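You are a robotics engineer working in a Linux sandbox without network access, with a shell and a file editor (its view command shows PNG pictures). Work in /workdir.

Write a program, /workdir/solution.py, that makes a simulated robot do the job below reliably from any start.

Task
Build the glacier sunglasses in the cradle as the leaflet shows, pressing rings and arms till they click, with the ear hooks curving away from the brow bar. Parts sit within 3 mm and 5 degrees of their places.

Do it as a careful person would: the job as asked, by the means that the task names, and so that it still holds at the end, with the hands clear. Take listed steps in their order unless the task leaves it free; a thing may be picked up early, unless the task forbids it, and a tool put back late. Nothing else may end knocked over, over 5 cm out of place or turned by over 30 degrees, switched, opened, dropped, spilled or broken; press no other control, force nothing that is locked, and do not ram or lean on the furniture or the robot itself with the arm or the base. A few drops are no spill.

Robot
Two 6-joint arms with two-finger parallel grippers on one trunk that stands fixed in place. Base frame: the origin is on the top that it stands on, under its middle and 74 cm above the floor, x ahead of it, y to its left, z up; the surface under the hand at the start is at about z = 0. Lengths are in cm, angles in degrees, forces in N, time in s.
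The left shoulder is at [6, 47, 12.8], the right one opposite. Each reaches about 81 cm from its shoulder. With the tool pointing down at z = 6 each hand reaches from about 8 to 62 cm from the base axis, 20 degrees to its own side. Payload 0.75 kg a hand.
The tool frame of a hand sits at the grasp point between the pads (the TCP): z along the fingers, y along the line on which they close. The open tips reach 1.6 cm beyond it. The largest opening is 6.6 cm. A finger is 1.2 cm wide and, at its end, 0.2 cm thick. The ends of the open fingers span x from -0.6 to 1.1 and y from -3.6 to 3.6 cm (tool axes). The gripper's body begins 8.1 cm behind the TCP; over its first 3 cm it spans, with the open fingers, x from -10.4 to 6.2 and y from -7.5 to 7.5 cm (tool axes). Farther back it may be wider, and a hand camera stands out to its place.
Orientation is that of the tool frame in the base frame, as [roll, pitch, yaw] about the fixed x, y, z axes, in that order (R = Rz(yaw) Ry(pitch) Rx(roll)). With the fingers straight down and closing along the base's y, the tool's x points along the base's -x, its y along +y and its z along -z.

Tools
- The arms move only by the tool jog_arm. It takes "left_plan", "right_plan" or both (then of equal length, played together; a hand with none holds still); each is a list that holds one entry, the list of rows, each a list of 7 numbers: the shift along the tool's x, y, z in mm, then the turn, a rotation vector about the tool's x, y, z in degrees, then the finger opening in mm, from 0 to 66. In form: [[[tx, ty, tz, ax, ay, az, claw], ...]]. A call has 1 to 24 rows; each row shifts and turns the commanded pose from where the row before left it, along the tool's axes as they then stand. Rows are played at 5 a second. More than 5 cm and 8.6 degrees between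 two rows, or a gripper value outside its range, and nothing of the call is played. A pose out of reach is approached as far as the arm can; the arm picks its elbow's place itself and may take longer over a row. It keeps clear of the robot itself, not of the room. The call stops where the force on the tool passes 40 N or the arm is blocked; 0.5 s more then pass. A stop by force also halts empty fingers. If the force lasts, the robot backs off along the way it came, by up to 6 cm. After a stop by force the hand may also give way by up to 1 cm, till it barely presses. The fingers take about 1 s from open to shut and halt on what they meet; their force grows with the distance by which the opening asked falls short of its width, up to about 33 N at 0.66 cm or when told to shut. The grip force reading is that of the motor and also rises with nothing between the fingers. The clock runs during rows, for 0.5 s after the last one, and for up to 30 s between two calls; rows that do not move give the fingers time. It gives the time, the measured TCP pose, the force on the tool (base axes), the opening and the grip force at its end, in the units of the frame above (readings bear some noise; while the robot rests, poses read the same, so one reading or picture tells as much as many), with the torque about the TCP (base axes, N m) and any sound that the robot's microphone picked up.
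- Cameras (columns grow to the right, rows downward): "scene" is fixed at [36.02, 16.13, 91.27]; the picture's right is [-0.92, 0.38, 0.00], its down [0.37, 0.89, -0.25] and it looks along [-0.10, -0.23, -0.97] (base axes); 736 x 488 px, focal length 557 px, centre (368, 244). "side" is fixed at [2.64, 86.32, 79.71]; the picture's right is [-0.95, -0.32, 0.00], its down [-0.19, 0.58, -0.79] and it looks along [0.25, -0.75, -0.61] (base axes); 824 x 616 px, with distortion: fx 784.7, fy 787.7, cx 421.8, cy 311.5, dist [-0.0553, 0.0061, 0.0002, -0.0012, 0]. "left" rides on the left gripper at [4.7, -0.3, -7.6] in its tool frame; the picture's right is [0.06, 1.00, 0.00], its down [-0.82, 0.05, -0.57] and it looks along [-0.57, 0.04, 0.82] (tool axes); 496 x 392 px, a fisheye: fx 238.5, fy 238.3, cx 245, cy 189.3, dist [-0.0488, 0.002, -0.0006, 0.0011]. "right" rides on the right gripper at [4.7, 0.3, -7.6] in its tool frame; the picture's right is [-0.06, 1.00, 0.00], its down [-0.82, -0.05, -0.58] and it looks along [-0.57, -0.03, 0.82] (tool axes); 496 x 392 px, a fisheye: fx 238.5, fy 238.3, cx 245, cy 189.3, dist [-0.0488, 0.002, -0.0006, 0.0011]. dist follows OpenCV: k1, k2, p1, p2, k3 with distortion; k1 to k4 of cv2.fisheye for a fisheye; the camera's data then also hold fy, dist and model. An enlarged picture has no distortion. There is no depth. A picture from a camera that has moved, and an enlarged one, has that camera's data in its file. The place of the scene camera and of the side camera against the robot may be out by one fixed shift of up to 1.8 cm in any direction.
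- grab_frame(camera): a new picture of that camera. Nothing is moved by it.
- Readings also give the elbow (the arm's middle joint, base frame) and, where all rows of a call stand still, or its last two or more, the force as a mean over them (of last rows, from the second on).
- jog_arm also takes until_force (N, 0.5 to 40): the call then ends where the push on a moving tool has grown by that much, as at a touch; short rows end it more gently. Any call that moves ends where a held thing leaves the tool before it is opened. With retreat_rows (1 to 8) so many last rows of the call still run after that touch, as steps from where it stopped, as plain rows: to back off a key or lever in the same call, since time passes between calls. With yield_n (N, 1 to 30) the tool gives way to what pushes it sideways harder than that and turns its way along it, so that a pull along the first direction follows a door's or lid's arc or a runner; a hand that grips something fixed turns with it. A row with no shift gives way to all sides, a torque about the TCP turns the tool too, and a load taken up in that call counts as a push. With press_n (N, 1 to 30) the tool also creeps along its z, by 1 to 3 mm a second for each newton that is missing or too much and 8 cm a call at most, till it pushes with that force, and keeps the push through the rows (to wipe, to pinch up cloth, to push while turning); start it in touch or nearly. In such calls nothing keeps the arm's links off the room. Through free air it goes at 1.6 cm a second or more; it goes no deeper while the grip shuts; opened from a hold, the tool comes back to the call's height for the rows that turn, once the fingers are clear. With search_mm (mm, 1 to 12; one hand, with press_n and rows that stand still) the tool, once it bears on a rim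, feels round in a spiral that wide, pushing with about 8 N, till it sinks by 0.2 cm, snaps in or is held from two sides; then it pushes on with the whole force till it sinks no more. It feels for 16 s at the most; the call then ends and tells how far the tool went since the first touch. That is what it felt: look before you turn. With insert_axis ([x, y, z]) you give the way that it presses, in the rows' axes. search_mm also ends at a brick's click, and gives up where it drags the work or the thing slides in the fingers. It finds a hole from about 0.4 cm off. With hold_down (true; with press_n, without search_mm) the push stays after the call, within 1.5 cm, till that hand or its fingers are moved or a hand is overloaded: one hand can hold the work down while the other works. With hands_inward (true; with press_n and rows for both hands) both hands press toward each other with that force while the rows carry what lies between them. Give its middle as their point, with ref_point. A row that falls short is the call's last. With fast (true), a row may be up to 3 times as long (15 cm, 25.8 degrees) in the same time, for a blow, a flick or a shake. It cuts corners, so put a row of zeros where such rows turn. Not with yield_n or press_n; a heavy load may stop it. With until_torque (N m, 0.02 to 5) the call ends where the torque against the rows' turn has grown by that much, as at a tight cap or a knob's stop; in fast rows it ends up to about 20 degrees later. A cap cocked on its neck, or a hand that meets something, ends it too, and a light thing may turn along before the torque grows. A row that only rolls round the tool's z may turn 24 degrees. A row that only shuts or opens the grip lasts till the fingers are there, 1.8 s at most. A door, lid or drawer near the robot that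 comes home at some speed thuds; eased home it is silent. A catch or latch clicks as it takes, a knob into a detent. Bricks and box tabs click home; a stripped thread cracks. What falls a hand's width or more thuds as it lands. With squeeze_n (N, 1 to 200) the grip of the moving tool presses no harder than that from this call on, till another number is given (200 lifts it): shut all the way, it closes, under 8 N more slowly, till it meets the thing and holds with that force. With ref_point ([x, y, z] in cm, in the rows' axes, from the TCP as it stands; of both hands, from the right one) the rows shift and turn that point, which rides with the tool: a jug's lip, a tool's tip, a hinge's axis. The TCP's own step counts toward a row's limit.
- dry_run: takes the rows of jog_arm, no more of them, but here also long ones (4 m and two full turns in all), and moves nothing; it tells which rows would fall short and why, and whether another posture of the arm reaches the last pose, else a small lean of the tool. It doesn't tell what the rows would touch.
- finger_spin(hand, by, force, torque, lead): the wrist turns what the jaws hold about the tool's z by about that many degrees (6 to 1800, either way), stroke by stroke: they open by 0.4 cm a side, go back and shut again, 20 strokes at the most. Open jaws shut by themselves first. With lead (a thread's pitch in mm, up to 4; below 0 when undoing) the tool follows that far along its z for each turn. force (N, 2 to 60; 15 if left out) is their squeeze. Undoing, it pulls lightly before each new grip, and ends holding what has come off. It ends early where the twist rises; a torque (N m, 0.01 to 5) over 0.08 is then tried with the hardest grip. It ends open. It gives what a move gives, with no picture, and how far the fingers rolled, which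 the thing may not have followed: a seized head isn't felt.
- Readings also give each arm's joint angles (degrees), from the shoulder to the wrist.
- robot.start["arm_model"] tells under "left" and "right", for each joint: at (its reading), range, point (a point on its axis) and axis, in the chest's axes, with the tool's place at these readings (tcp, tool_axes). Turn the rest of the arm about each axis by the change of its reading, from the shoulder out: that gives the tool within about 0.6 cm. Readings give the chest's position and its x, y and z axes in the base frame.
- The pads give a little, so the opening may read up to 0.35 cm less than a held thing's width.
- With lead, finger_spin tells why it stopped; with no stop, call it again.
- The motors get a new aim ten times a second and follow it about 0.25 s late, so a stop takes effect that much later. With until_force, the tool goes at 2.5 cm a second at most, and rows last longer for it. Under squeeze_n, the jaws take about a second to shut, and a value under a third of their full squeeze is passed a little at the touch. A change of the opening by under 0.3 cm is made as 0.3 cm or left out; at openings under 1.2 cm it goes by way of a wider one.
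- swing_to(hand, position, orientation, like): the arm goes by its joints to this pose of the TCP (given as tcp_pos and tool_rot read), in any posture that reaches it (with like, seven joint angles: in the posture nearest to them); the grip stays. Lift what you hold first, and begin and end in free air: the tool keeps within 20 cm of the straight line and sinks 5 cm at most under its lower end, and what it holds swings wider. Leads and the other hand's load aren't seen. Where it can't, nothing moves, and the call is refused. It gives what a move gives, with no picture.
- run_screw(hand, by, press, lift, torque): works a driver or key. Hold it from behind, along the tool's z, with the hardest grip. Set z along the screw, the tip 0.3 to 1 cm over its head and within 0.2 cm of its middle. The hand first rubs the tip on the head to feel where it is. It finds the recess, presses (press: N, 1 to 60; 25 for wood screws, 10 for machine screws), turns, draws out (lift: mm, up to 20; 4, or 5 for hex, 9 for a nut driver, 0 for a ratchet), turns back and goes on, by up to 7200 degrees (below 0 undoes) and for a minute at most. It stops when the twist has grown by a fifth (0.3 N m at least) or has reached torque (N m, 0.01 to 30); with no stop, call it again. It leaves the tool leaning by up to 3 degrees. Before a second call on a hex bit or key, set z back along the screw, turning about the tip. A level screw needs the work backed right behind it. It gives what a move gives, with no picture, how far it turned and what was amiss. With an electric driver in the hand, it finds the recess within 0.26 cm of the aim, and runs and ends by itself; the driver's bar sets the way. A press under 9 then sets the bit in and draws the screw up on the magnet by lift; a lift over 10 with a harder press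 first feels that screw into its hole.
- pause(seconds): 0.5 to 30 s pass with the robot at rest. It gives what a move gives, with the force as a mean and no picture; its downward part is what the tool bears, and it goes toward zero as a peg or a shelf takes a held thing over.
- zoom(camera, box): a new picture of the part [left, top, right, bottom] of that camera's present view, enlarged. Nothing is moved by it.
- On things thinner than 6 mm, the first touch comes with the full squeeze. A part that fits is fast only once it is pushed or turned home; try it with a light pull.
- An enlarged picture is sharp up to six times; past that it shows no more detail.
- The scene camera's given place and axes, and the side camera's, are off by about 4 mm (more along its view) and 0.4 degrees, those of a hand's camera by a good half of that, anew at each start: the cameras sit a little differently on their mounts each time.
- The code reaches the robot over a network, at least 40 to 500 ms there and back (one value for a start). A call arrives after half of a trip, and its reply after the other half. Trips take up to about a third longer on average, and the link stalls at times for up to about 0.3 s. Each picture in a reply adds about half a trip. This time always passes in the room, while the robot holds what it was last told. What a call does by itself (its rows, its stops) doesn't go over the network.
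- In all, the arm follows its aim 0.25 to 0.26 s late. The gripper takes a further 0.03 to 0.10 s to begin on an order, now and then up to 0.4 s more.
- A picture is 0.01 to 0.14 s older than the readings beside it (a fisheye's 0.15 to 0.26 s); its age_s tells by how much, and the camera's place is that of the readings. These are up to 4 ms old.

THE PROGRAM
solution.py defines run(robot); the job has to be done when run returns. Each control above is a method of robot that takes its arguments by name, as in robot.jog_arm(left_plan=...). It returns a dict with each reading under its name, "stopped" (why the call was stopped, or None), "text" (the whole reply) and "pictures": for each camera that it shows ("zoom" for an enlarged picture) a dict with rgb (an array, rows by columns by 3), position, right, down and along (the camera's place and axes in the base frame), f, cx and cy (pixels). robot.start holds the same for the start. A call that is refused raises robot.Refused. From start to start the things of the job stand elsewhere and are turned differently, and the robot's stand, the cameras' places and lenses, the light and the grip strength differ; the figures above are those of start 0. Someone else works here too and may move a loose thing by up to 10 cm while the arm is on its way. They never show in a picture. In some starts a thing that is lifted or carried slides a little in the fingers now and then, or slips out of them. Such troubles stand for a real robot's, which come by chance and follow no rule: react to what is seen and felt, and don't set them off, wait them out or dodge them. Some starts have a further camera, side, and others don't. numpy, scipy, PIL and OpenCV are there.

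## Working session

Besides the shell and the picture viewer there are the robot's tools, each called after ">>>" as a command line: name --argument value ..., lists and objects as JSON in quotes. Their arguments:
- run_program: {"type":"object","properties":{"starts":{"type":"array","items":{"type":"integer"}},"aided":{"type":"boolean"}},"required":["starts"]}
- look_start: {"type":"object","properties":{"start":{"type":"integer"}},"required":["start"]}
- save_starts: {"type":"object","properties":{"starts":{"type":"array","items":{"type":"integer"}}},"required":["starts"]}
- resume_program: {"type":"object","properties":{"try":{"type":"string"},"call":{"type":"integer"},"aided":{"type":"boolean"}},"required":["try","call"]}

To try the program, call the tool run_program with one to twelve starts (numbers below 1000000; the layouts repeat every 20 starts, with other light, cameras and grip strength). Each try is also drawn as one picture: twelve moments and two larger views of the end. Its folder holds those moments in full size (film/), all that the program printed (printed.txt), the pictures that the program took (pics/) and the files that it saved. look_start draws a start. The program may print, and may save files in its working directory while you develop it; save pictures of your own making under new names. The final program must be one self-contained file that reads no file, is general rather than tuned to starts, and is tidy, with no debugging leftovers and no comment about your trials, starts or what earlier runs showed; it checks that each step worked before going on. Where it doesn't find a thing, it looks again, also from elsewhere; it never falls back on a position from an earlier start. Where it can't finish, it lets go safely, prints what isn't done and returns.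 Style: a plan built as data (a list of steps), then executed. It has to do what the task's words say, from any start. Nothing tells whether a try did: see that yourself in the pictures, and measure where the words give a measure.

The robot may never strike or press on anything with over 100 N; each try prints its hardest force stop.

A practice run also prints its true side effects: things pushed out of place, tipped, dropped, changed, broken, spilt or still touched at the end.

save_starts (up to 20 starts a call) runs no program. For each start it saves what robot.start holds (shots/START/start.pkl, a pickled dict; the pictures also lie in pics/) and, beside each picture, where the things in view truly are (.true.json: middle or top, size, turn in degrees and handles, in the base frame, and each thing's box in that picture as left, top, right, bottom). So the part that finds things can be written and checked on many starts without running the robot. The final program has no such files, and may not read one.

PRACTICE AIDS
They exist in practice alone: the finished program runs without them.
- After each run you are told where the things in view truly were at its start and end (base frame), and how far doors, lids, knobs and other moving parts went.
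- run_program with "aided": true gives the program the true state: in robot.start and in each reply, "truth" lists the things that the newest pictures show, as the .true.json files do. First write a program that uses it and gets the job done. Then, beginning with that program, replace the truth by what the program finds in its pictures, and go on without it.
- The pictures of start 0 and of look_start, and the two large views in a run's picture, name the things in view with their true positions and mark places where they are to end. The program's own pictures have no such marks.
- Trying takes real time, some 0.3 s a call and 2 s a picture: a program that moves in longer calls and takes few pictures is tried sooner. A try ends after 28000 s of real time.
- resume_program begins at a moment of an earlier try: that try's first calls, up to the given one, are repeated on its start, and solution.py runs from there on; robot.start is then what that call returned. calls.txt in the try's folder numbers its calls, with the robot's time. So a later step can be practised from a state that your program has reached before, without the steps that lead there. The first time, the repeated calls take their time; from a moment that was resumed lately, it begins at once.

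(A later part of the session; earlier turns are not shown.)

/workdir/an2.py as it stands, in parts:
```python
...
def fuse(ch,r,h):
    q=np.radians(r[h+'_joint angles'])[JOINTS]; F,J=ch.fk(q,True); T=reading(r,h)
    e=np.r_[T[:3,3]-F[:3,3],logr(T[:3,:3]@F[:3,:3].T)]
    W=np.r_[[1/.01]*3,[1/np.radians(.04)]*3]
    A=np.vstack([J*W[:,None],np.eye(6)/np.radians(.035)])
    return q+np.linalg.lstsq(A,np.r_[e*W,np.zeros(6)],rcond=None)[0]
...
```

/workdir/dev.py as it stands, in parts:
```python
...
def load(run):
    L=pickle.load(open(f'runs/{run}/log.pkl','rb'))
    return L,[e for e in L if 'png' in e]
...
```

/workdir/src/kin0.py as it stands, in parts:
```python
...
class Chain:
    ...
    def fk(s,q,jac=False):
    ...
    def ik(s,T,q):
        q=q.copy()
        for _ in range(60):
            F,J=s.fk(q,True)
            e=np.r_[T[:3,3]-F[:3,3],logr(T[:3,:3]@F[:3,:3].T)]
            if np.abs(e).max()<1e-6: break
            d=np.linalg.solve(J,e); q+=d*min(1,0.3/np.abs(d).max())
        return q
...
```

```bash
cd /workdir && cat src/kin0.py models_p.py calib.py && cat D1.json
```

```text
import numpy as np, cv2, pickle, time
from scipy.spatial.transform import Rotation as Rot
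JOINTS=[0,1,3,4,5,6]
def rotv(v): return Rot.from_rotvec(v).as_matrix()
def logr(R): return Rot.from_matrix(R).as_rotvec()
def pose(p=(0,0,0),R=None):
    T=np.eye(4); T[:3,3]=p
    if R is not None: T[:3,:3]=R
    return T
def inv(T):
    return pose(-T[:3,:3].T@T[:3,3],T[:3,:3].T)
def eul(r): return Rot.from_euler('xyz',r,degrees=True).as_matrix()
DOWN=eul([180,0,180])
def ori(yaw=0,tilt=0,roll=0):
    return eul([0,0,yaw])@eul([0,-tilt,0])@eul([roll,0,0])@DOWN
class Chain:
    def __init__(s,start,h):
        m=start['arm_model'][h]; c=np.array(start['chest position'])
        s.q0=np.radians(m['at'])[JOINTS]; s.pt=np.array(m['point'])[JOINTS]+c
        ax=np.array(m['axis'])[JOINTS]; s.ax=ax/np.linalg.norm(ax,axis=1)[:,None]
        u,_,v=np.linalg.svd(np.array(m['tool_axes']).T)
        s.T0=pose(np.array(m['tcp'])+c,u@v); s.lim=np.radians(m['range'])[JOINTS]
    def fk(s,q,jac=False):
        T=np.eye(4); P=[];A=[]
        Rs=rotv(s.ax*(q-s.q0)[:,None])
        for i in range(6):
            P.append(T[:3,:3]@s.pt[i]+T[:3,3]); A.append(T[:3,:3]@s.ax[i])
            T=T@pose(s.pt[i]-Rs[i]@s.pt[i],Rs[i])
        T=T@s.T0
        if not jac: return T
        P=np.array(P);A=np.array(A)
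        return T,np.hstack([np.cross(A,T[:3,3]-P),A]).T
    def ik(s,T,q):
        q=q.copy()
        for _ in range(60):
            F,J=s.fk(q,True)
            e=np.r_[T[:3,3]-F[:3,3],logr(T[:3,:3]@F[:3,:3].T)]
            if np.abs(e).max()<1e-6: break
            d=np.linalg.solve(J,e); q+=d*min(1,0.3/np.abs(d).max())
        return q
def reading(r,h): return pose(r[h+'_tcp_pos'],eul(r[h+'_tool_rot']))
def row(A,B,claw):
    D=inv(A)@B
    return [*map(float,D[:3,3]*10),*map(float,np.degrees(logr(D[:3,:3]))),float(claw)]
def between(A,B,step=3.0,ang=7):
    rv=logr(B[:3,:3]@A[:3,:3].T); d=B[:3,3]-A[:3,3]
    n=int(max(1,np.ceil(np.linalg.norm(d)/step),np.ceil(np.degrees(np.linalg.norm(rv))/ang)))
    return [pose(A[:3,3]+d*k/n,rotv(rv*k/n)@A[:3,:3]) for k in range(1,n+1)]
def proj(c,P):
    d=np.array(P,float)-c['position']
    x,y,z=d@c['right'],d@c['down'],d@c['along']
    if c.get('model')=='fisheye':
        r=np.hypot(x,y); th=np.arctan2(r,z); k=c['dist']
        td=th*(1+k[0]*th**2+k[1]*th**4+k[2]*th**6+k[3]*th**8)
        return c['cx']+c['f']*td*x/r, c['cy']+c['fy']*td*y/r
    return c['cx']+c['f']*x/z, c['cy']+c['f']*y/z
class X:
    def __init__(s,robot):
        s.robot=robot; s.r=robot.start; s.log=[]; s.claw={'left':66,'right':66}
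        s.cmd={h:reading(s.r,h) for h in s.claw}; s.ch={h:Chain(robot.start,h) for h in s.claw} if 'arm_model' in robot.start else None
        s.rec('start'); s.cam={}
    def rec(s,tag,**kw):
        s.log.append(dict(tag=tag,r={k:v for k,v in s.r.items() if k!='pictures'},cmd=dict(s.cmd),**kw))
    def play(s,h,poses,claw=None,tag='',**kw):
        if claw is not None: s.claw[h]=claw
        rows=[]
        for B in poses: rows.append(row(s.cmd[h],B,s.claw[h])); s.cmd[h]=B
        for i in range(0,len(rows),24):
            s.r=s.robot.jog_arm(**{h+'_plan':[rows[i:i+24]]},**kw)
        if s.r['stopped']: print('STOPPED',s.r['stopped'])
        s.rec(tag,h=h)
    def go(s,h,p,R,claw=None,**kw): s.play(h,between(s.cmd[h],pose(p,R)),claw,**kw)
    def q(s,h): return np.radians(s.r[h+'_joint angles'])[JOINTS]
    def grab(s,cam,tag=''):
        r=s.robot.grab_frame(camera=cam); c=r['pictures'][cam]; s.cam[cam]=c
        s.rec(tag,cam=cam,pic={k:v for k,v in c.items() if k!='rgb'},png=cv2.imencode('.png',c['rgb'][:,:,::-1])[1],truth=r.get('truth')); return c
    def zoombox(s,cam,box,tag=''):
        try: c=s.robot.zoom(camera=cam,box=box)['pictures']['zoom']
        except Exception as e: print('zoom',box,e); return
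        s.rec(tag,cam=cam,box=box,pic={k:v for k,v in c.items() if k!='rgb'},png=cv2.imencode('.png',c['rgb'][:,:,::-1])[1]); return c
    def zoom(s,cam,P,size,tag=''):
        c=s.cam[cam]; H,W=c['rgb'].shape[:2]
        u,v=proj(c,P); d=np.linalg.norm(np.array(P)-c['position']); k=size*c['f']/d
        a=1 if cam in('left','right') else W/H
        return s.zoombox(cam,[int(max(0,u-k*a)),int(max(0,v-k)),int(min(W,u+k*a)),int(min(H,v+k))],tag)
    def save(s): pickle.dump(s.log,open('log.pkl','wb'))
CAM=np.array([4.7,0,-7.6])
def look_pose(cam,target,yaw=None):
    d=np.array(target,float)-cam
    if yaw is None: yaw=np.degrees(np.arctan2(d[1],d[0]))
    hor=d[0]*np.cos(np.radians(yaw))+d[1]*np.sin(np.radians(yaw))
    R=ori(yaw,np.degrees(np.arctan2(hor,-d[2]))-35)
    return np.array(cam)-R@CAM,R
from dev import *
D0=dict(cz=2.6,cb=0.15,mx=8.2,my=17.2,mz=2.63,px=2.4,py=5.4,pr=0.25,ptr=0.13,pz=3.0,ptz=3.2,
 bx0=-7.5,bx1=12.5,by=27,bz=0.6,hx=9.7,hwx=1.9,hwy=1.4,hz=3.0,lpr=1.5,rpr=2.2,rpz=1.6,
 fy=3.55,fo=2.72,fi=2.37,fl=2.1,flo=2.65,flz=0.15,fz=0.55,brx=0.8,brw=0.7,brz0=0.1,brz=0.5,bwx=2.2,bww=0.3,bwz0=0.1,bwz=0.5,sx=1.2,sy=7.0,swx=1.5,swy=1.05,sz0=0.05,sz=1.2,sr=0.17,lx=1.2,lw=0.7,lz=0.5,
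 lr=2.3,lt=0.2, ro=2.63,ri=2.05,rz0=0.28,rz=0.5,rs=2.3,
 awx=0.9,awy=0.4,az1=8.5,az2=9.3,twx=0.46,twy=0.26,az3=11.35,
 swx_=1.4,swy_=0.9,sh=3.0,wt=0.2,wl=2.25,wz0=0.3,wz1=1.4,wz2=2.8,
 kwx=0.9,kwy=0.7,kz=2.2,kr=0.3,kr2=0.26,kR=2.0,kz0=2.25,kend=0.25,
 t0=-0.45,t1=0.6,tz=1.6,tt=0.15,ty=0.0,f1=1.72,f1y=2.38,f0=-2.82,f0y=0.69)
def pieces(name,D):
    d=type('d',(),D)
    if name=='board':
        return (of('wood',box(0,d.bz,d.bx1-d.bx0,2*d.by,at=((d.bx0+d.bx1)/2,0)),
                   *[box(0.6,d.hz,d.hwx,d.hwy,0.1,(d.hx,y+0.1*0)) for y in (-3,3)],
                   *[disc(0.6,d.rpz,d.rpr,(-2,y),20) for y in (-13.5,-22.5)],
                   *[box(0.6,1.4,0.8,0.6,at=(9.0,y)) for y in (-20,-24.5)],*[box(0.6,1.9,0.8,0.35,at=(8.5,y)) for y in (-10,-15)],
                   *[box(0.6,1.5,6.6,0.7,at=(8.5,y)) for y in (13,20)],box(0.6,1.5,0.7,7,at=(9.5,16.5)))
            +of('steel',*[disc(0.6,1.8,d.lpr,(-2,y),20) for y in (12.5,21.5)],
                np.vstack([section(0.6,9,18,d.cb),section(d.cz-d.cb,9,18,d.cb),section(d.cz-.293*d.cb,9-.586*d.cb,18-.586*d.cb,d.cb*.7),section(d.cz,9-2*d.cb,18-2*d.cb)]),
                *[np.vstack([disc(2.6,d.pz,d.pr,(a*d.px,b*d.py),12),circle(d.ptz,d.ptr,(a*d.px,b*d.py),12)]) for a in(-1,1) for b in (-1,1)])
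            +of('mat',box(2.5,d.mz,d.mx,d.my)))
    if name=='table': return of('table',box(-1,0,70,140,at=(2,0)))
    if name=='frame':
        out=[]
        for s in (-1,1):
            out+=tube(d.flz,d.fz,d.fi,d.fo,(0,s*d.fy))+tube(0,d.flz,d.fl,d.flo,(0,s*d.fy))
            out+=[box(d.sz0,d.sz,d.swx,d.swy,d.sr,(d.sx,s*d.sy)),box(0.1,d.lz,d.lw,0.7,at=(d.lx,s*6.25))]
        out+=[box(d.brz0,d.brz,d.brw,2.3,at=(d.brx,0)),box(d.bwz0,d.bwz,d.bww,4.2,at=(d.bwx,0))]
        return of('yellow',*out)
    if name=='lens': return of('glass',disc(0,d.lt,d.lr,n=48))
    if name=='ring': return of('grey',*tube(d.rz0,d.rz,d.ri,d.ro),*tube(0,d.rz0,d.ri+.02,d.rs))
    if name=='arm':
        return (of('yellow',np.vstack([box(0,d.az1,d.awx,d.awy,0.08),section(d.az2,d.twx+.03,d.twy+.03,0.06)]))
                +of('steel',np.vstack([box(d.az2,d.az3,d.twx,d.twy,0.05),section(11.5,d.twx-.2,d.twy-.17)])))
    if name=='shield':
        return of('brown',box(0,d.sh,d.swx_,d.swy_,0.17),np.array([(s*x,y,z) for s in(-1,1) for y in(-d.wt/2,d.wt/2) for x,z in((d.wl,d.wz0),(d.wl,d.wz1),(0.7,d.wz2))]))
    if name=='hook':
        rings=[]
        for k,a in enumerate(np.linspace(0,90,7)):
            rings.append(circle(0,d.kr+(d.kr2-d.kr)*k/6,n=10)@turn(Y,-a).T+[-d.kR+d.kR*np.cos(np.radians(a)),0,d.kz0+d.kR*np.sin(np.radians(a))])
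        rings[0]=rings[0]-[0,0,.1]; rings[-1]=rings[-1]-[d.kend,0,0]
        return of('red',box(0,d.kz,d.kwx,d.kwy,0.17),*[np.vstack(p) for p in zip(rings,rings[1:])])
    if name in('finger+','finger-'):
        s=1 if name[-1]=='+' else -1
        wedge=[(x,y,d.tz) for x in(d.t0,d.t1) for y in(d.ty,d.tt)]+[(d.f1,.52,-3.9),(d.f1,d.f1y,-3.9),(d.f0,d.f0y,-5.8),(d.f0,2.54,-5.8),(1.6,.69,-5.8),(1.6,2.54,-5.8)]
        bump=[(x,y,z) for x,z in((1.6,-3.9),(2.35,-4.45),(2.6,-5.1),(2.4,-5.7),(1.8,-6.15),(0,-5)) for y in(.6,2.56)]
        return of('finger',*[np.array(p)*[1,s,1] for p in(wedge,bump,box(-8.1,-5.7,4.7,1.9,at=(-.48,1.62)))])
    if name=='palm': return of('finger',box(-11,-8.1,5,15,at=(-.5,0)))
from models_p import *
import json
def world(D,layout):
    S={n:Shape(pieces(n,D)) for n in('board','table','frame','lens','ring','arm','shield','hook','finger+','finger-','palm')}
    B=[Body('table',S['table'],matched=False),Body('board',S['board'])]
    for n,T in layout: B.append(Body(n,S[n],T.copy()))
    return S,B
LAY9=[('frame',pose((8.5,16.5,1.5))),('lens',pose((-2,12.5,1.8))),('lens',pose((-2,21.5,1.8))),('ring',pose((-2,-13.5,1.6))),('ring',pose((-2,-22.5,1.6))),
 ('arm',pose((9.7,3,.6))),('arm',pose((9.7,-3,.6))),('hook',pose((9,-20,1.45))),('hook',pose((9,-24.5,1.45))),('shield',pose((8.5,-10,.6))),('shield',pose((8.2,-7.2,.6),turn(Z,8)))]
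def hand(S,e,origin):
    h=e['cam']; C=campose(e['pic']); tool=Body('tool',None,shifted(rd(e['r'],h),-origin),matched=False)
    cam=Body('cam',None,inv(rd(e['r'],h))@C,tool); w=e['r'][h+'_grip_width']
    fing=[Body(n,S[n],pose((0,s*w/2,0)),tool,matched=False) for n,s in(('finger+',1),('finger-',-1))]+[Body('palm',S['palm'],pose(),tool,matched=False)]
    return tool,cam,fing
if __name__=='__main__':
    import time
    L,P=load('006_start9'); S,B=world(D0,LAY9); ims=[]; out={}
    groups={}
    for i,e in enumerate(P[:56]): groups.setdefault(e['tag'],[]).append(e)
    for tag,es in groups.items():
        tool,cam,fing=hand(S,es[0],np.array([33,4.7,0])); T0=tool.T
        sh=Shot(pic(es[0]),cam); t=time.time()
        F=fit([sh],B+fing,[Freedom(tool,.4,2.5)],rounds=9)
        d=untwist(inv(T0)@tool.T); print(tag,d[:3],np.degrees(d[3:]),'%.2f'%(sum(F.found.values())/sum(F.sought.values())),sum(F.found.values()),'%.2fs'%(time.time()-t))
        ims.append(overlay(sh,F)); out[tag]=tool.T
    pickle.dump(out,open('poses9.pkl','wb'))
    mont(ims,'pics/m1.png',4,496)
{"cz": 2.409759492570367, "cb": 0.24546306933837697, "mx": 7.967550015461886, "my": 16.905623870893567, "mz": 2.5860708635712446, "px": 2.446929384781527, "py": 5.516948767591598, "pr": 0.29108019861985424, "ptr": 0.14671341835796428, "pz": 2.930199808342037, "ptz": 3.1481715972531665, "bx0": -7.5, "bx1": 12.435317074675453, "by": 27, "bz": 0.6, "hx": 9.674442422845347, "hwx": 2.001226235884756, "hwy": 1.6063026815381027, "hz": 3.110169080761114, "lpr": 1.3911029946603073, "rpr": 2.173085108369049, "rpz": 1.6000000000000243, "fy": 3.6042598227222995, "fo": 2.7488409273726853, "fi": 2.42739864574855, "fl": 2.0832193873407325, "flo": 2.7393699032298127, "flz": 0.1552102240007375, "fz": 0.48296555873422226, "brx":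 0.7391611895780619, "brw": 0.6588741018107185, "brz0": -0.008172363968298846, "brz": 0.5598081621475688, "bwx": 2.311718992180208, "bww": 0.284440760127829, "bwz0": 0.01298016738137972, "bwz": 0.32573104307129175, "sx": 0.793777612895235, "sy": 7.059063137633316, "swx": 1.4903189048242327, "swy": 0.9962382677900041, "sz0": -0.018767198262402363, "sz": 1.2, "sr": 0.18464244426358206, "lx": 0.9783893338958479, "lw": 0.5752721032263073, "lz": 0.6216330577796368, "lr": 2.2228419555131906, "lt": 0.2, "ro": 2.6371730271329623, "ri": 2.0509566824227177, "rz0": 0.3877796660811498, "rz": 0.5, "rs": 2.276761214216997, "awx": 0.88180302051134, "awy": 0.37074103865701447, "az1": 8.586644680846634, "az2": 9.373571672163028, "twx": 0.3955338181616894, "twy": 0.19449024261426218, "az3": 11.35, "swx_": 1.3892498136031977, "swy_": 0.8948076874824845, "sh": 3.0, "wt": 0.19698299399875732, "wl": 2.0863991439962506, "wz0": 0.018456115939257722, "wz1": 1.0263554799397419, "wz2": 2.7905901256068133, "kwx": 0.8568482874646975, "kwy": 0.6533859906992799, "kz": 2.1389005563492023, "kr": 0.3289295713443128, "kr2": 0.23034218812174614, "kR": 2.1896901545636616, "kz0": 1.9844121004214297, "kend": 0.04893887363617386, "t0": -0.45, "t1": 0.6, "tz": 1.6, "tt": 0.15, "ty": 0.0, "f1": 1.72, "f1y": 2.38, "f0": -2.82, "f0y": 0.69}
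```

View /workdir/start0/pics/000_scene.png

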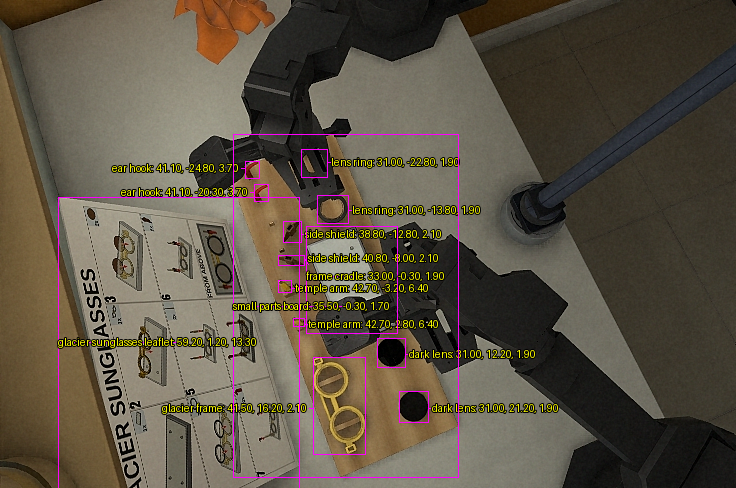

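View /workdir/start0/pics/000_side.png

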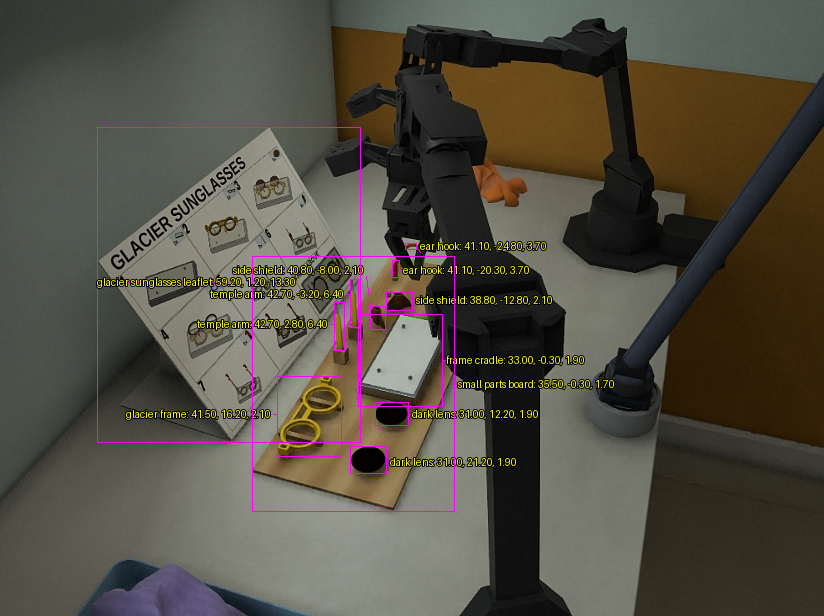

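```bash
cd /workdir && cat dump.py mont.py ortho.py an2.py; cat runs/006_start9/calls.txt | head -30; ls runs/006_start9 runs/006_start9/pics | head -30; python -c "
from dev import *
L,P=load('006_start9')
print([(i,e['tag'],e['cam'],'z' if 'box' in e else '') for i,e in enumerate(P)])
"
```

```text
import sys,pickle,cv2,numpy as np
from mont import mont
def load(run):
    L=pickle.load(open(f'runs/{run}/log.pkl','rb'))
    return L,[e for e in L if 'png' in e]
def img(e): return cv2.imdecode(e['png'],1)
if __name__=='__main__':
    L,P=load(sys.argv[1]); cols=int(sys.argv[2]); w=int(sys.argv[3])
    ims=[]
    for i in eval(sys.argv[4]):
        im=img(P[i]); cv2.putText(im,f"{i} {P[i]['tag']}",(5,16),0,0.5,(0,255,255),1); ims.append(im)
    mont(ims,'pics/m1.png',cols,w)
import sys,cv2,numpy as np
def mont(files,out,cols=3,w=660,label=True):
    ims=[]
    for f in files:
        im=cv2.imread(f) if isinstance(f,str) else f
        h=int(w*im.shape[0]/im.shape[1]); im=cv2.resize(im,(w,h),interpolation=cv2.INTER_AREA if w<im.shape[1] else cv2.INTER_CUBIC)
        if label and isinstance(f,str): cv2.putText(im,f.split('/')[-1],(5,16),0,0.5,(0,255,255),1)
        ims.append(im)
    H=max(i.shape[0] for i in ims)
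    ims=[np.vstack([i,np.zeros((H-i.shape[0],w,3),np.uint8)]) for i in ims]
    while len(ims)%cols: ims.append(np.zeros_like(ims[0]))
    cv2.imwrite(out,np.vstack([np.hstack(ims[i:i+cols]) for i in range(0,len(ims),cols)]))
if __name__=='__main__':
    mont(sys.argv[4:],sys.argv[1],int(sys.argv[2]),int(sys.argv[3]))
from calib import *
def ortho(sh,O,u,v,half,n=640,step=0.1,gain=1.0):
    t=np.linspace(-half,half,n); G=np.array(O)+t[None,:,None]*np.array(u)+t[:,None,None]*np.array(v)
    im=np.clip(sh.colours(sh.pixels(G))[:,:,::-1]*gain,0,255).astype(np.uint8).copy(); ov=im.copy()
    for k in range(-int(half/step),int(half/step)+1):
        p=int(round((k*step+half)/(2*half)*(n-1))); c=(255,255,0) if k%5==0 else (200,120,0)
        cv2.line(ov,(p,0),(p,n),c); cv2.line(ov,(0,p),(n,p),c)
        if k%5==0: cv2.putText(im,'%.1f'%(k*step),(p+2,12),0,.4,(255,255,255)); cv2.putText(im,'%.1f'%(k*step),(2,p-2),0,.4,(255,255,255))
    return cv2.addWeighted(im,.75,ov,.25,0)
if __name__=='__main__':
    L,P=load('006_start9'); Ts,Cs=pickle.load(open('cal1.pkl','rb')); tags=list(dict.fromkeys(e['tag'] for e in P))
    def shot(i):
        e=P[i]; e0=[x for x in P if x['tag']==e['tag']][0]
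        return Shot(pic(e),Body('c',None,Cs[tags.index(e['tag'])]@inv(campose(e0['pic']))@campose(e['pic'])))
    F=Ts[2][:3,3]
    mont([ortho(shot(12),F+[.8,7.05,1.2],X,Y,1,gain=1.5),ortho(shot(13),F+[2.3,3.6,.6],X,Y,1,gain=1.5),ortho(shot(13),F+[-2.3,3.6,.6],X,Y,1,gain=1.5),
      ortho(shot(16),F+[-2.75,3.6,0]+[0.6,1.7,0],Y,-Z,1.2,gain=1.5),ortho(shot(38),Ts[6][:3,3]+[-.9,2.2,0],Y,-Z,1,gain=2.2),ortho(shot(48),Ts[11][:3,3]+[0,0,3],X,Y,1,gain=2)],'pics/m1.png',3,640)
import sys; sys.path.insert(0,'src')
from kin0 import *; from plot import *
def fuse(ch,r,h):
    q=np.radians(r[h+'_joint angles'])[JOINTS]; F,J=ch.fk(q,True); T=reading(r,h)
    e=np.r_[T[:3,3]-F[:3,3],logr(T[:3,:3]@F[:3,:3].T)]
    W=np.r_[[1/.01]*3,[1/np.radians(.04)]*3]
    A=np.vstack([J*W[:,None],np.eye(6)/np.radians(.035)])
    return q+np.linalg.lstsq(A,np.r_[e*W,np.zeros(6)],rcond=None)[0]
if __name__=='__main__':
  ims=[]
  for f in sys.argv[1:]:
    L=pickle.load(open(f+'/log.pkl','rb')); ch=Chain(L[0]['r'],'left')
    E=[e for e in L[4:] if e.get('h')=='left']
    q=np.array([fuse(ch,e['r'],'left') for e in E])
    qc=np.array([ch.ik(e['cmd']['left'],a) for e,a in zip(E,q)])
    for j in range(6):
        ims.append(plot([np.degrees(qc[:,j]),np.degrees(q[:,j])],f'{f} j{j} cmd(blue) meas(red)',w=960,h=300))
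  grid(ims,2,'pics/p.png')
1 2.4 s jog_arm
2 3.2 s jog_arm
3 5.0 s jog_arm
4 6.2 s jog_arm
5 8.8 s pause
6 8.9 s grab_frame
7 9.0 s zoom
8 9.2 s zoom
9 9.4 s zoom
10 10.6 s jog_arm
11 13.0 s jog_arm
12 14.8 s jog_arm
13 17.4 s pause
14 17.5 s grab_frame
15 17.7 s zoom
16 17.8 s zoom
17 18.0 s zoom
18 19.8 s jog_arm
19 22.6 s jog_arm
20 24.0 s jog_arm
21 26.6 s pause
22 26.7 s grab_frame
23 26.9 s zoom
24 27.1 s zoom
25 28.5 s jog_arm
26 30.3 s jog_arm
27 31.9 s jog_arm
28 34.5 s pause
29 34.6 s grab_frame
30 34.8 s zoom
runs/006_start9:
calls.txt
film
film.png
log.pkl
pics
printed.txt
solution.py

runs/006_start9/pics:
000_left.json
000_left.png
000_right.json
000_right.png
000_scene.json
000_scene.png
000_side.json
000_side.png
007_left.json
007_left.png
008_zoom.json
008_zoom.png
009_zoom.json
009_zoom.png
010_zoom.json
010_zoom.png
016_left.json
016_left.png
017_zoom.json
017_zoom.png
[(0, 'cradle_top', 'left', ''), (1, 'cradle_top', 'left', 'z'), (2, 'cradle_top', 'left', 'z'), (3, 'cradle_top', 'left', 'z'), (4, 'cradle_side', 'left', ''), (5, 'cradle_side', 'left', 'z'), (6, 'cradle_side', 'left', 'z'), (7, 'cradle_side', 'left', 'z'), (8, 'frame_top', 'left', ''), (9, 'frame_top', 'left', 'z'), (10, 'frame_top', 'left', 'z'), (11, 'frame_sock', 'left', ''), (12, 'frame_sock', 'left', 'z'), (13, 'frame_sock', 'left', 'z'), (14, 'frame_side', 'left', ''), (15, 'frame_side', 'left', 'z'), (16, 'frame_side', 'left', 'z'), (17, 'frame_side', 'left', 'z'), (18, 'frame_side', 'left', 'z'), (19, 'frame_end', 'left', ''), (20, 'frame_end', 'left', 'z'), (21, 'frame_end', 'left', 'z'), (22, 'lens_side', 'left', ''), (23, 'lens_side', 'left', 'z'), (24, 'lens_side', 'left', 'z'), (25, 'arm_y', 'left', ''), (26, 'arm_y', 'left', 'z'), (27, 'arm_y', 'left', 'z'), (28, 'arm_y',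 'left', 'z'), (29, 'arm_x', 'left', ''), (30, 'arm_x', 'left', 'z'), (31, 'arm_x', 'left', 'z'), (32, 'arm_x', 'left', 'z'), (33, 'ring_top', 'right', ''), (34, 'ring_top', 'right', 'z'), (35, 'ring_top', 'right', 'z'), (36, 'ring_side', 'right', ''), (37, 'ring_side', 'right', 'z'), (38, 'ring_side', 'right', 'z'), (39, 'hook_y', 'right', ''), (40, 'hook_y', 'right', 'z'), (41, 'hook_y', 'right', 'z'), (42, 'hook_x', 'right', ''), (43, 'hook_x', 'right', 'z'), (44, 'hook_x', 'right', 'z'), (45, 'shield_x', 'right', ''), (46, 'shield_x', 'right', 'z'), (47, 'shield_x', 'right', 'z'), (48, 'shield_x', 'right', 'z'), (49, 'shield_top', 'right', ''), (50, 'shield_top', 'right', 'z'), (51, 'shield_top', 'right', 'z'), (52, 'shield_top', 'right', 'z'), (53, 'shield_d', 'right', ''), (54, 'shield_d', 'right', 'z'), (55, 'shield_d', 'right', 'z'), (56, 'claw66', 'left', ''), (57, 'claw66', 'left', 'z'), (58, 'claw66', 'right', ''), (59, 'claw66', 'right', 'z'), (60, 'claw66', 'left', 'z'), (61, 'claw45', 'left', ''), (62, 'claw45', 'left', 'z'), (63, 'claw45', 'right', ''), (64, 'claw45', 'right', 'z'), (65, 'claw45', 'left', 'z'), (66, 'claw25', 'left', ''), (67, 'claw25', 'left', 'z'), (68, 'claw25', 'right', ''), (69, 'claw25', 'right', 'z'), (70, 'claw25', 'left', 'z'), (71, 'claw10', 'left', ''), (72, 'claw10', 'left', 'z'), (73, 'claw10', 'right', ''), (74, 'claw10', 'right', 'z'), (75, 'claw10', 'left', 'z'), (76, 'claw0', 'left', ''), (77, 'claw0', 'left', 'z'), (78, 'claw0', 'right', ''), (79, 'claw0', 'right', 'z'), (80, 'claw0', 'left', 'z')]
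```

```bash
cd /workdir && python dump.py 006_start9 4 400 "[0,8,12,16,25,27,36,38,39,41,45,48,58,63,78,76]"
```

```text
(no output)
```

View /workdir/pics/m1.png

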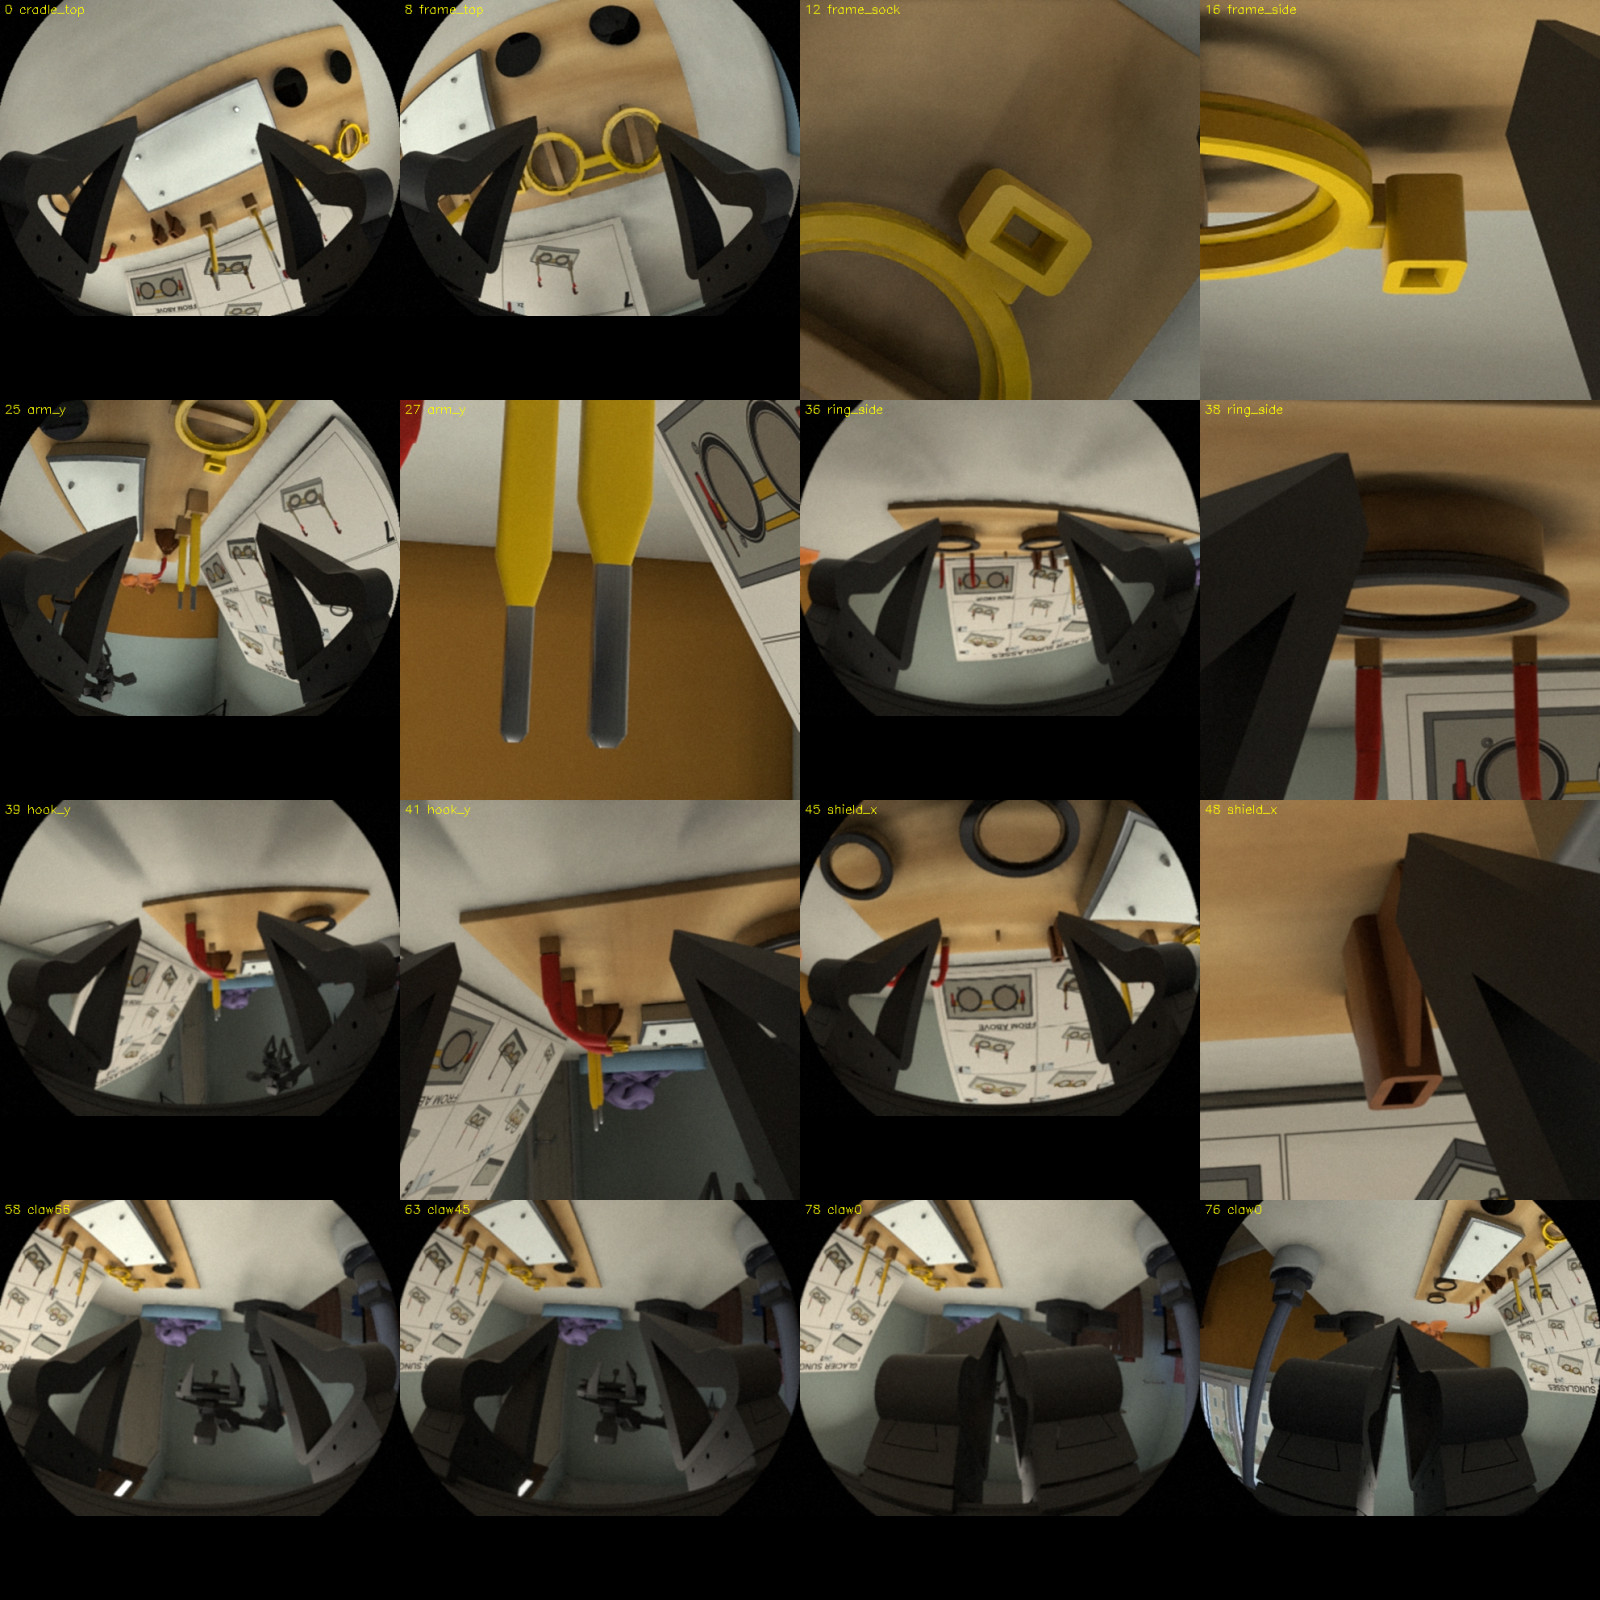

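```bash
cd /workdir && cat > an5.py <<'E'
from an2 import *
np.set_printoptions(precision=2,suppress=True,linewidth=170)
for f in ['004_start10','004_start12','004_start13','005_start12','006_start9']:
    L=pickle.load(open('runs/'+f+'/log.pkl','rb'))
    for h in ('left','right'):
        ch=Chain(L[0]['r'],h)
        E=[e for e in L[1:] if e.get('h')==h]
        if len(E)<10: continue
        q=np.array([fuse(ch,e['r'],h) for e in E]); qc=np.array([ch.ik(e['cmd'][h],a) for e,a in zip(E,q)])
        tau=[]
        for e,a in zip(E,q):
            F,J=ch.fk(a,True); tau.append(-(J[:3].T/100@np.array(e['r'][h+'_ft_force'])+J[3:].T@np.array(e['r'][h+'_moment'])))
        tau=np.array(tau); lag=qc-q
        print(f,h,len(E))
        for j in range(6):
            A=np.c_[lag[:,j],np.ones(len(lag))]; c=np.linalg.lstsq(A,tau[:,j],rcond=None)[0]
            print('  j',j,'K %.1f off %.2f res %.2f sd %.2f'%(*c,(tau[:,j]-A@c).std(),tau[:,j].std()),'lag pct',np.degrees(np.percentile(lag[:,j],[2,25,50,75,98])))
print(L[0]['r']['arm_model']['left']); print(L[5]['r']['text'] if 'text' in L[5]['r'] else '')
E
python an5.py
```

```text
004_start10 left 77
  j 0 K 38.9 off 0.04 res 0.30 sd 0.31 lag pct [-0.28 -0.17 -0.06  0.03  0.16]
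  j 1 K 36.8 off -0.21 res 1.39 sd 1.47 lag pct [-1.67 -1.21 -0.78  0.13  0.62]
  j 2 K 178.4 off -0.08 res 2.38 sd 2.69 lag pct [-0.92 -0.23  0.03  0.31  0.69]
  j 3 K 13.7 off -0.05 res 0.12 sd 0.13 lag pct [-0.11  0.06  0.2   0.41  0.56]
  j 4 K 59.1 off 0.41 res 1.99 sd 2.02 lag pct [-0.76 -0.38 -0.07  0.14  0.43]
  j 5 K 3.0 off 0.00 res 0.03 sd 0.03 lag pct [-0.48 -0.22 -0.02  0.09  0.33]
004_start12 left 77
  j 0 K 39.9 off -0.06 res 0.27 sd 0.29 lag pct [-0.28 -0.12 -0.02  0.1   0.23]
  j 1 K 29.1 off -0.19 res 1.16 sd 1.22 lag pct [-1.79 -1.34 -0.9   0.01  0.5 ]
  j 2 K 176.1 off -0.84 res 2.35 sd 2.56 lag pct [-0.46  0.04  0.26  0.47  0.88]
  j 3 K 19.3 off -0.05 res 0.14 sd 0.15 lag pct [-0.23 -0.02  0.15  0.3   0.49]
  j 4 K 51.1 off 0.49 res 2.00 sd 2.02 lag pct [-0.85 -0.56 -0.38 -0.13  0.25]
  j 5 K 3.1 off 0.01 res 0.03 sd 0.03 lag pct [-0.52 -0.22 -0.09  0.09  0.36]
004_start13 left 77
  j 0 K 29.2 off 0.07 res 0.29 sd 0.30 lag pct [-0.29 -0.16 -0.04  0.09  0.23]
  j 1 K 51.2 off -0.04 res 1.35 sd 1.51 lag pct [-1.77 -1.24 -0.76  0.22  0.55]
  j 2 K 260.7 off -0.33 res 1.95 sd 2.52 lag pct [-0.6  -0.21  0.09  0.34  0.78]
  j 3 K 14.8 off -0.02 res 0.13 sd 0.14 lag pct [-0.21 -0.02  0.18  0.33  0.52]
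  j 4 K 44.9 off 0.37 res 1.91 sd 1.92 lag pct [-0.81 -0.41 -0.18 -0.    0.34]
  j 5 K 5.4 off -0.00 res 0.03 sd 0.04 lag pct [-0.34 -0.11  0.01  0.19  0.47]
005_start12 left 182
  j 0 K 37.1 off -0.04 res 0.27 sd 0.28 lag pct [-0.2  -0.05 -0.01  0.02  0.13]
  j 1 K 26.9 off -0.12 res 1.06 sd 1.09 lag pct [-1.55 -0.94 -0.61 -0.13  0.52]
  j 2 K 170.8 off -1.04 res 2.21 sd 2.29 lag pct [-0.06  0.19  0.32  0.49  0.64]
  j 3 K 10.4 off -0.03 res 0.11 sd 0.12 lag pct [-0.16 -0.    0.08  0.15  0.39]
  j 4 K 188.8 off 1.28 res 1.57 sd 1.69 lag pct [-0.8  -0.46 -0.37 -0.24  0.09]
  j 5 K 1.3 off 0.00 res 0.03 sd 0.03 lag pct [-0.35 -0.12 -0.08  0.12  0.15]
006_start9 left 34
  j 0 K -8.1 off 0.04 res 0.47 sd 0.47 lag pct [-0.28 -0.07  0.02  0.12  0.38]
  j 1 K 75.5 off -0.16 res 0.89 sd 1.21 lag pct [-1.27 -0.31  0.18  0.46  0.82]
  j 2 K 140.6 off 0.04 res 1.26 sd 1.72 lag pct [-1.03 -0.37  0.08  0.32  0.81]
  j 3 K -15.5 off 0.06 res 0.29 sd 0.30 lag pct [-0.69 -0.16  0.11  0.44  0.69]
  j 4 K -21.9 off -0.06 res 1.05 sd 1.05 lag pct [-0.88 -0.43 -0.26 -0.06  0.33]
  j 5 K -1.8 off -0.01 res 0.04 sd 0.05 lag pct [-0.61 -0.12 -0.04  0.17  0.69]
006_start9 right 29
  j 0 K 0.6 off -0.07 res 0.49 sd 0.49 lag pct [-10.25  -5.49  -0.09   0.12   0.66]
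  j 1 K 1.8 off -0.16 res 1.31 sd 1.31 lag pct [-2.23 -0.87  0.14  0.71  7.29]
  j 2 K -1.2 off -0.47 res 1.88 sd 1.88 lag pct [-11.68  -5.95  -0.78   0.     0.65]
  j 3 K 0.0 off 0.02 res 0.31 sd 0.31 lag pct [-1.16 -0.05  0.41  1.15 25.  ]
  j 4 K -0.4 off -0.22 res 1.16 sd 1.16 lag pct [-0.31  0.02  0.43 11.93 22.2 ]
  j 5 K 0.1 off -0.01 res 0.05 sd 0.05 lag pct [-30.17  -1.39  -0.45  -0.07   1.07]
{'at': [40.33, 5.78, 0.0, 84.15, -0.03, 90.98, 40.08], 'range': [[-175.0, 175.0], [-104.0, 70.0], [0.0, 0.0], [2.0, 178.0], [-175.0, 175.0], [-105.0, 126.0], [-175.0, 175.0]], 'point': [[6.0, 47.0, -4.8], [6.0, 47.0, 0.0], [6.0, 47.0, 0.0], [12.82, 41.21, 29.25], [28.07, 28.27, 29.28], [35.69, 21.8, 29.29], [35.57, 21.91, 18.82]], 'axis': [[0.0, 0.0, -1.0], [0.6471, 0.7624, 0.0], [0.0, 0.0, 0.0], [0.6471, 0.7624, 0.0], [-0.7624, 0.6471, -0.0013], [0.6471, 0.7624, 0.0006], [0.0116, -0.0107, 0.9999]], 'slides': [False, False, False, False, False, False, False], 'tcp': [35.47, 22.01, 9.32], 'tool_axes': [[-0.9999, 0.0034, 0.0109], [0.0036, 0.9999, 0.0106], [-0.0108, 0.0107, -0.9999]]}
t: 8.8
left_tcp_pos: [29.38, 6.37, 12.47]
left_tool_rot: [179.7, -14.9, 150.2]
left_ft_force: [2.1, -5.3, 3.1]
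left_mean force: [3.21, -5.25, 2.73]
left_moment: [0.15, 0.24, -0.01]
left_grip_width: 6.6
left_grip_force: 0.1
left_joint angles: [57.3, 33.5, 0.0, 61.7, 6.7, 98.2, 27.5]
left_elbow: [17.61, 28.88, 34.47]
right_tcp_pos: [25.22, -35.03, 25.0]
right_tool_rot: [179.6, -0.1, -179.9]
right_ft_force: [4.8, 3.4, 3.0]
right_mean force: [4.91, 3.56, 2.4]
right_moment: [-0.01, -0.17, -0.05]
right_grip_width: 6.6
right_grip_force: 0.1
right_joint angles: [31.5, -25.0, 0.0, 110.3, 0.4, 94.6, 31.4]
right_elbow: [-0.2, -50.78, 42.5]
chest position: [0.01, -0.01, 12.81]
chest axes: [[1.0, 0.0, 0.0], [0.0, 1.0, 0.0], [0.0, 0.0, 1.0]]
```

```bash
cd /workdir && python mont.py pics/m2.png 5 320 $(for i in $(seq 0 19); do echo shots/$i/pics/000_left.png; done) && ls shots/0/pics
```

```text
000_left.json
000_left.png
000_left.true.json
000_right.json
000_right.png
000_right.true.json
000_scene.json
000_scene.png
000_scene.true.json
000_side.json
000_side.png
000_side.true.json
```

View /workdir/pics/m2.png

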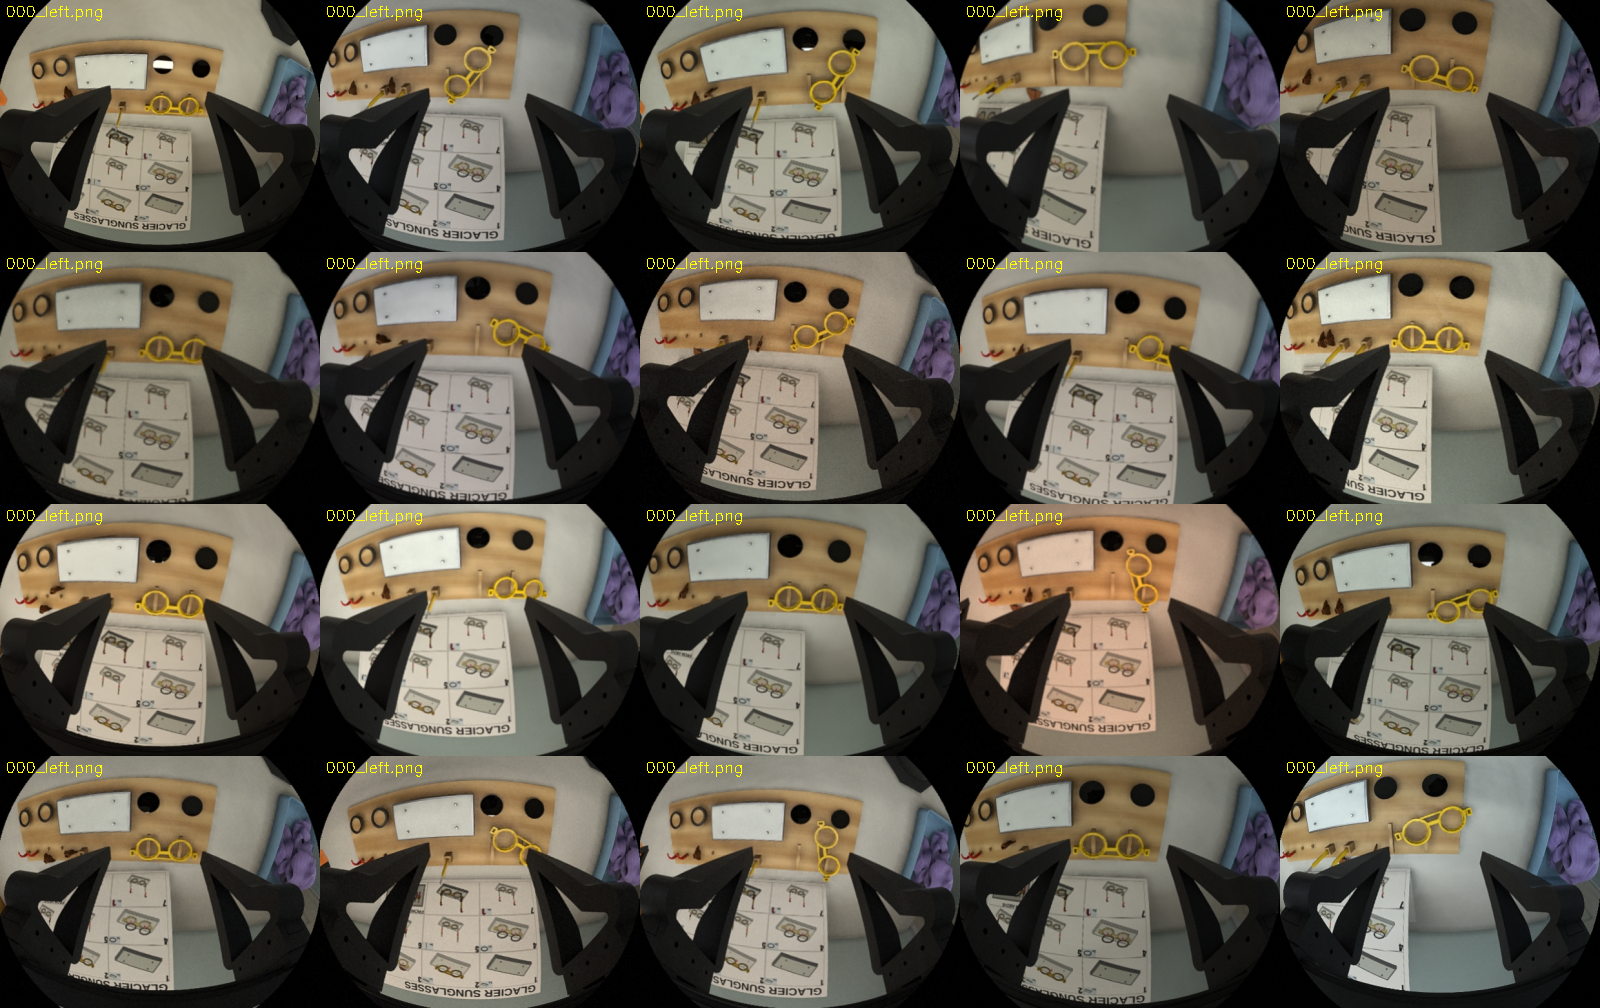

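```bash
cd /workdir && sed -n '/^def run/,$p' runs/005_start12/solution.py; python an2.py runs/005_start12
```

```text
def run(robot):
    x=X(robot)
    x.go('right',[30,-35,25],DOWN)
    h='left'; ch=x.ch[h]
    y0=[t for t in robot.start['truth'] if t['name']=='frame cradle'][0]['centre'][1]
    x.go(h,[33,y0+5,22],ori(-45,10))
    x.go(h,[35,y0+1,14],ori(-60,10))
    q=ch.ik(x.cmd[h],x.q(h))
    def mv(d,tag):
        nonlocal q
        q=q+np.radians(d); x.play(h,[ch.fk(q)],tag=tag)
    for k in range(8): x.r=robot.pause(seconds=1); x.rec('p',h=h)
    for k in range(8): mv(np.zeros(6),'z')
    for d,n in [([.05,0,0,0,0,0],14),([0,.15,0,0,0,0],12),([0,0,.08,0,0,0],16),([0,0,0,.08,.08,.08],14)]:
        d=np.array(d)
        for k in range(n): mv(d,'r')
        for k in range(n+4): mv(-d,'r')
    for j in range(6):
        for a in (2,-2):
            d=np.zeros(6); d[j]=a; mv(d,'s')
            for k in range(2): x.r=robot.pause(seconds=1); x.rec('p',h=h)
    x.save()
```

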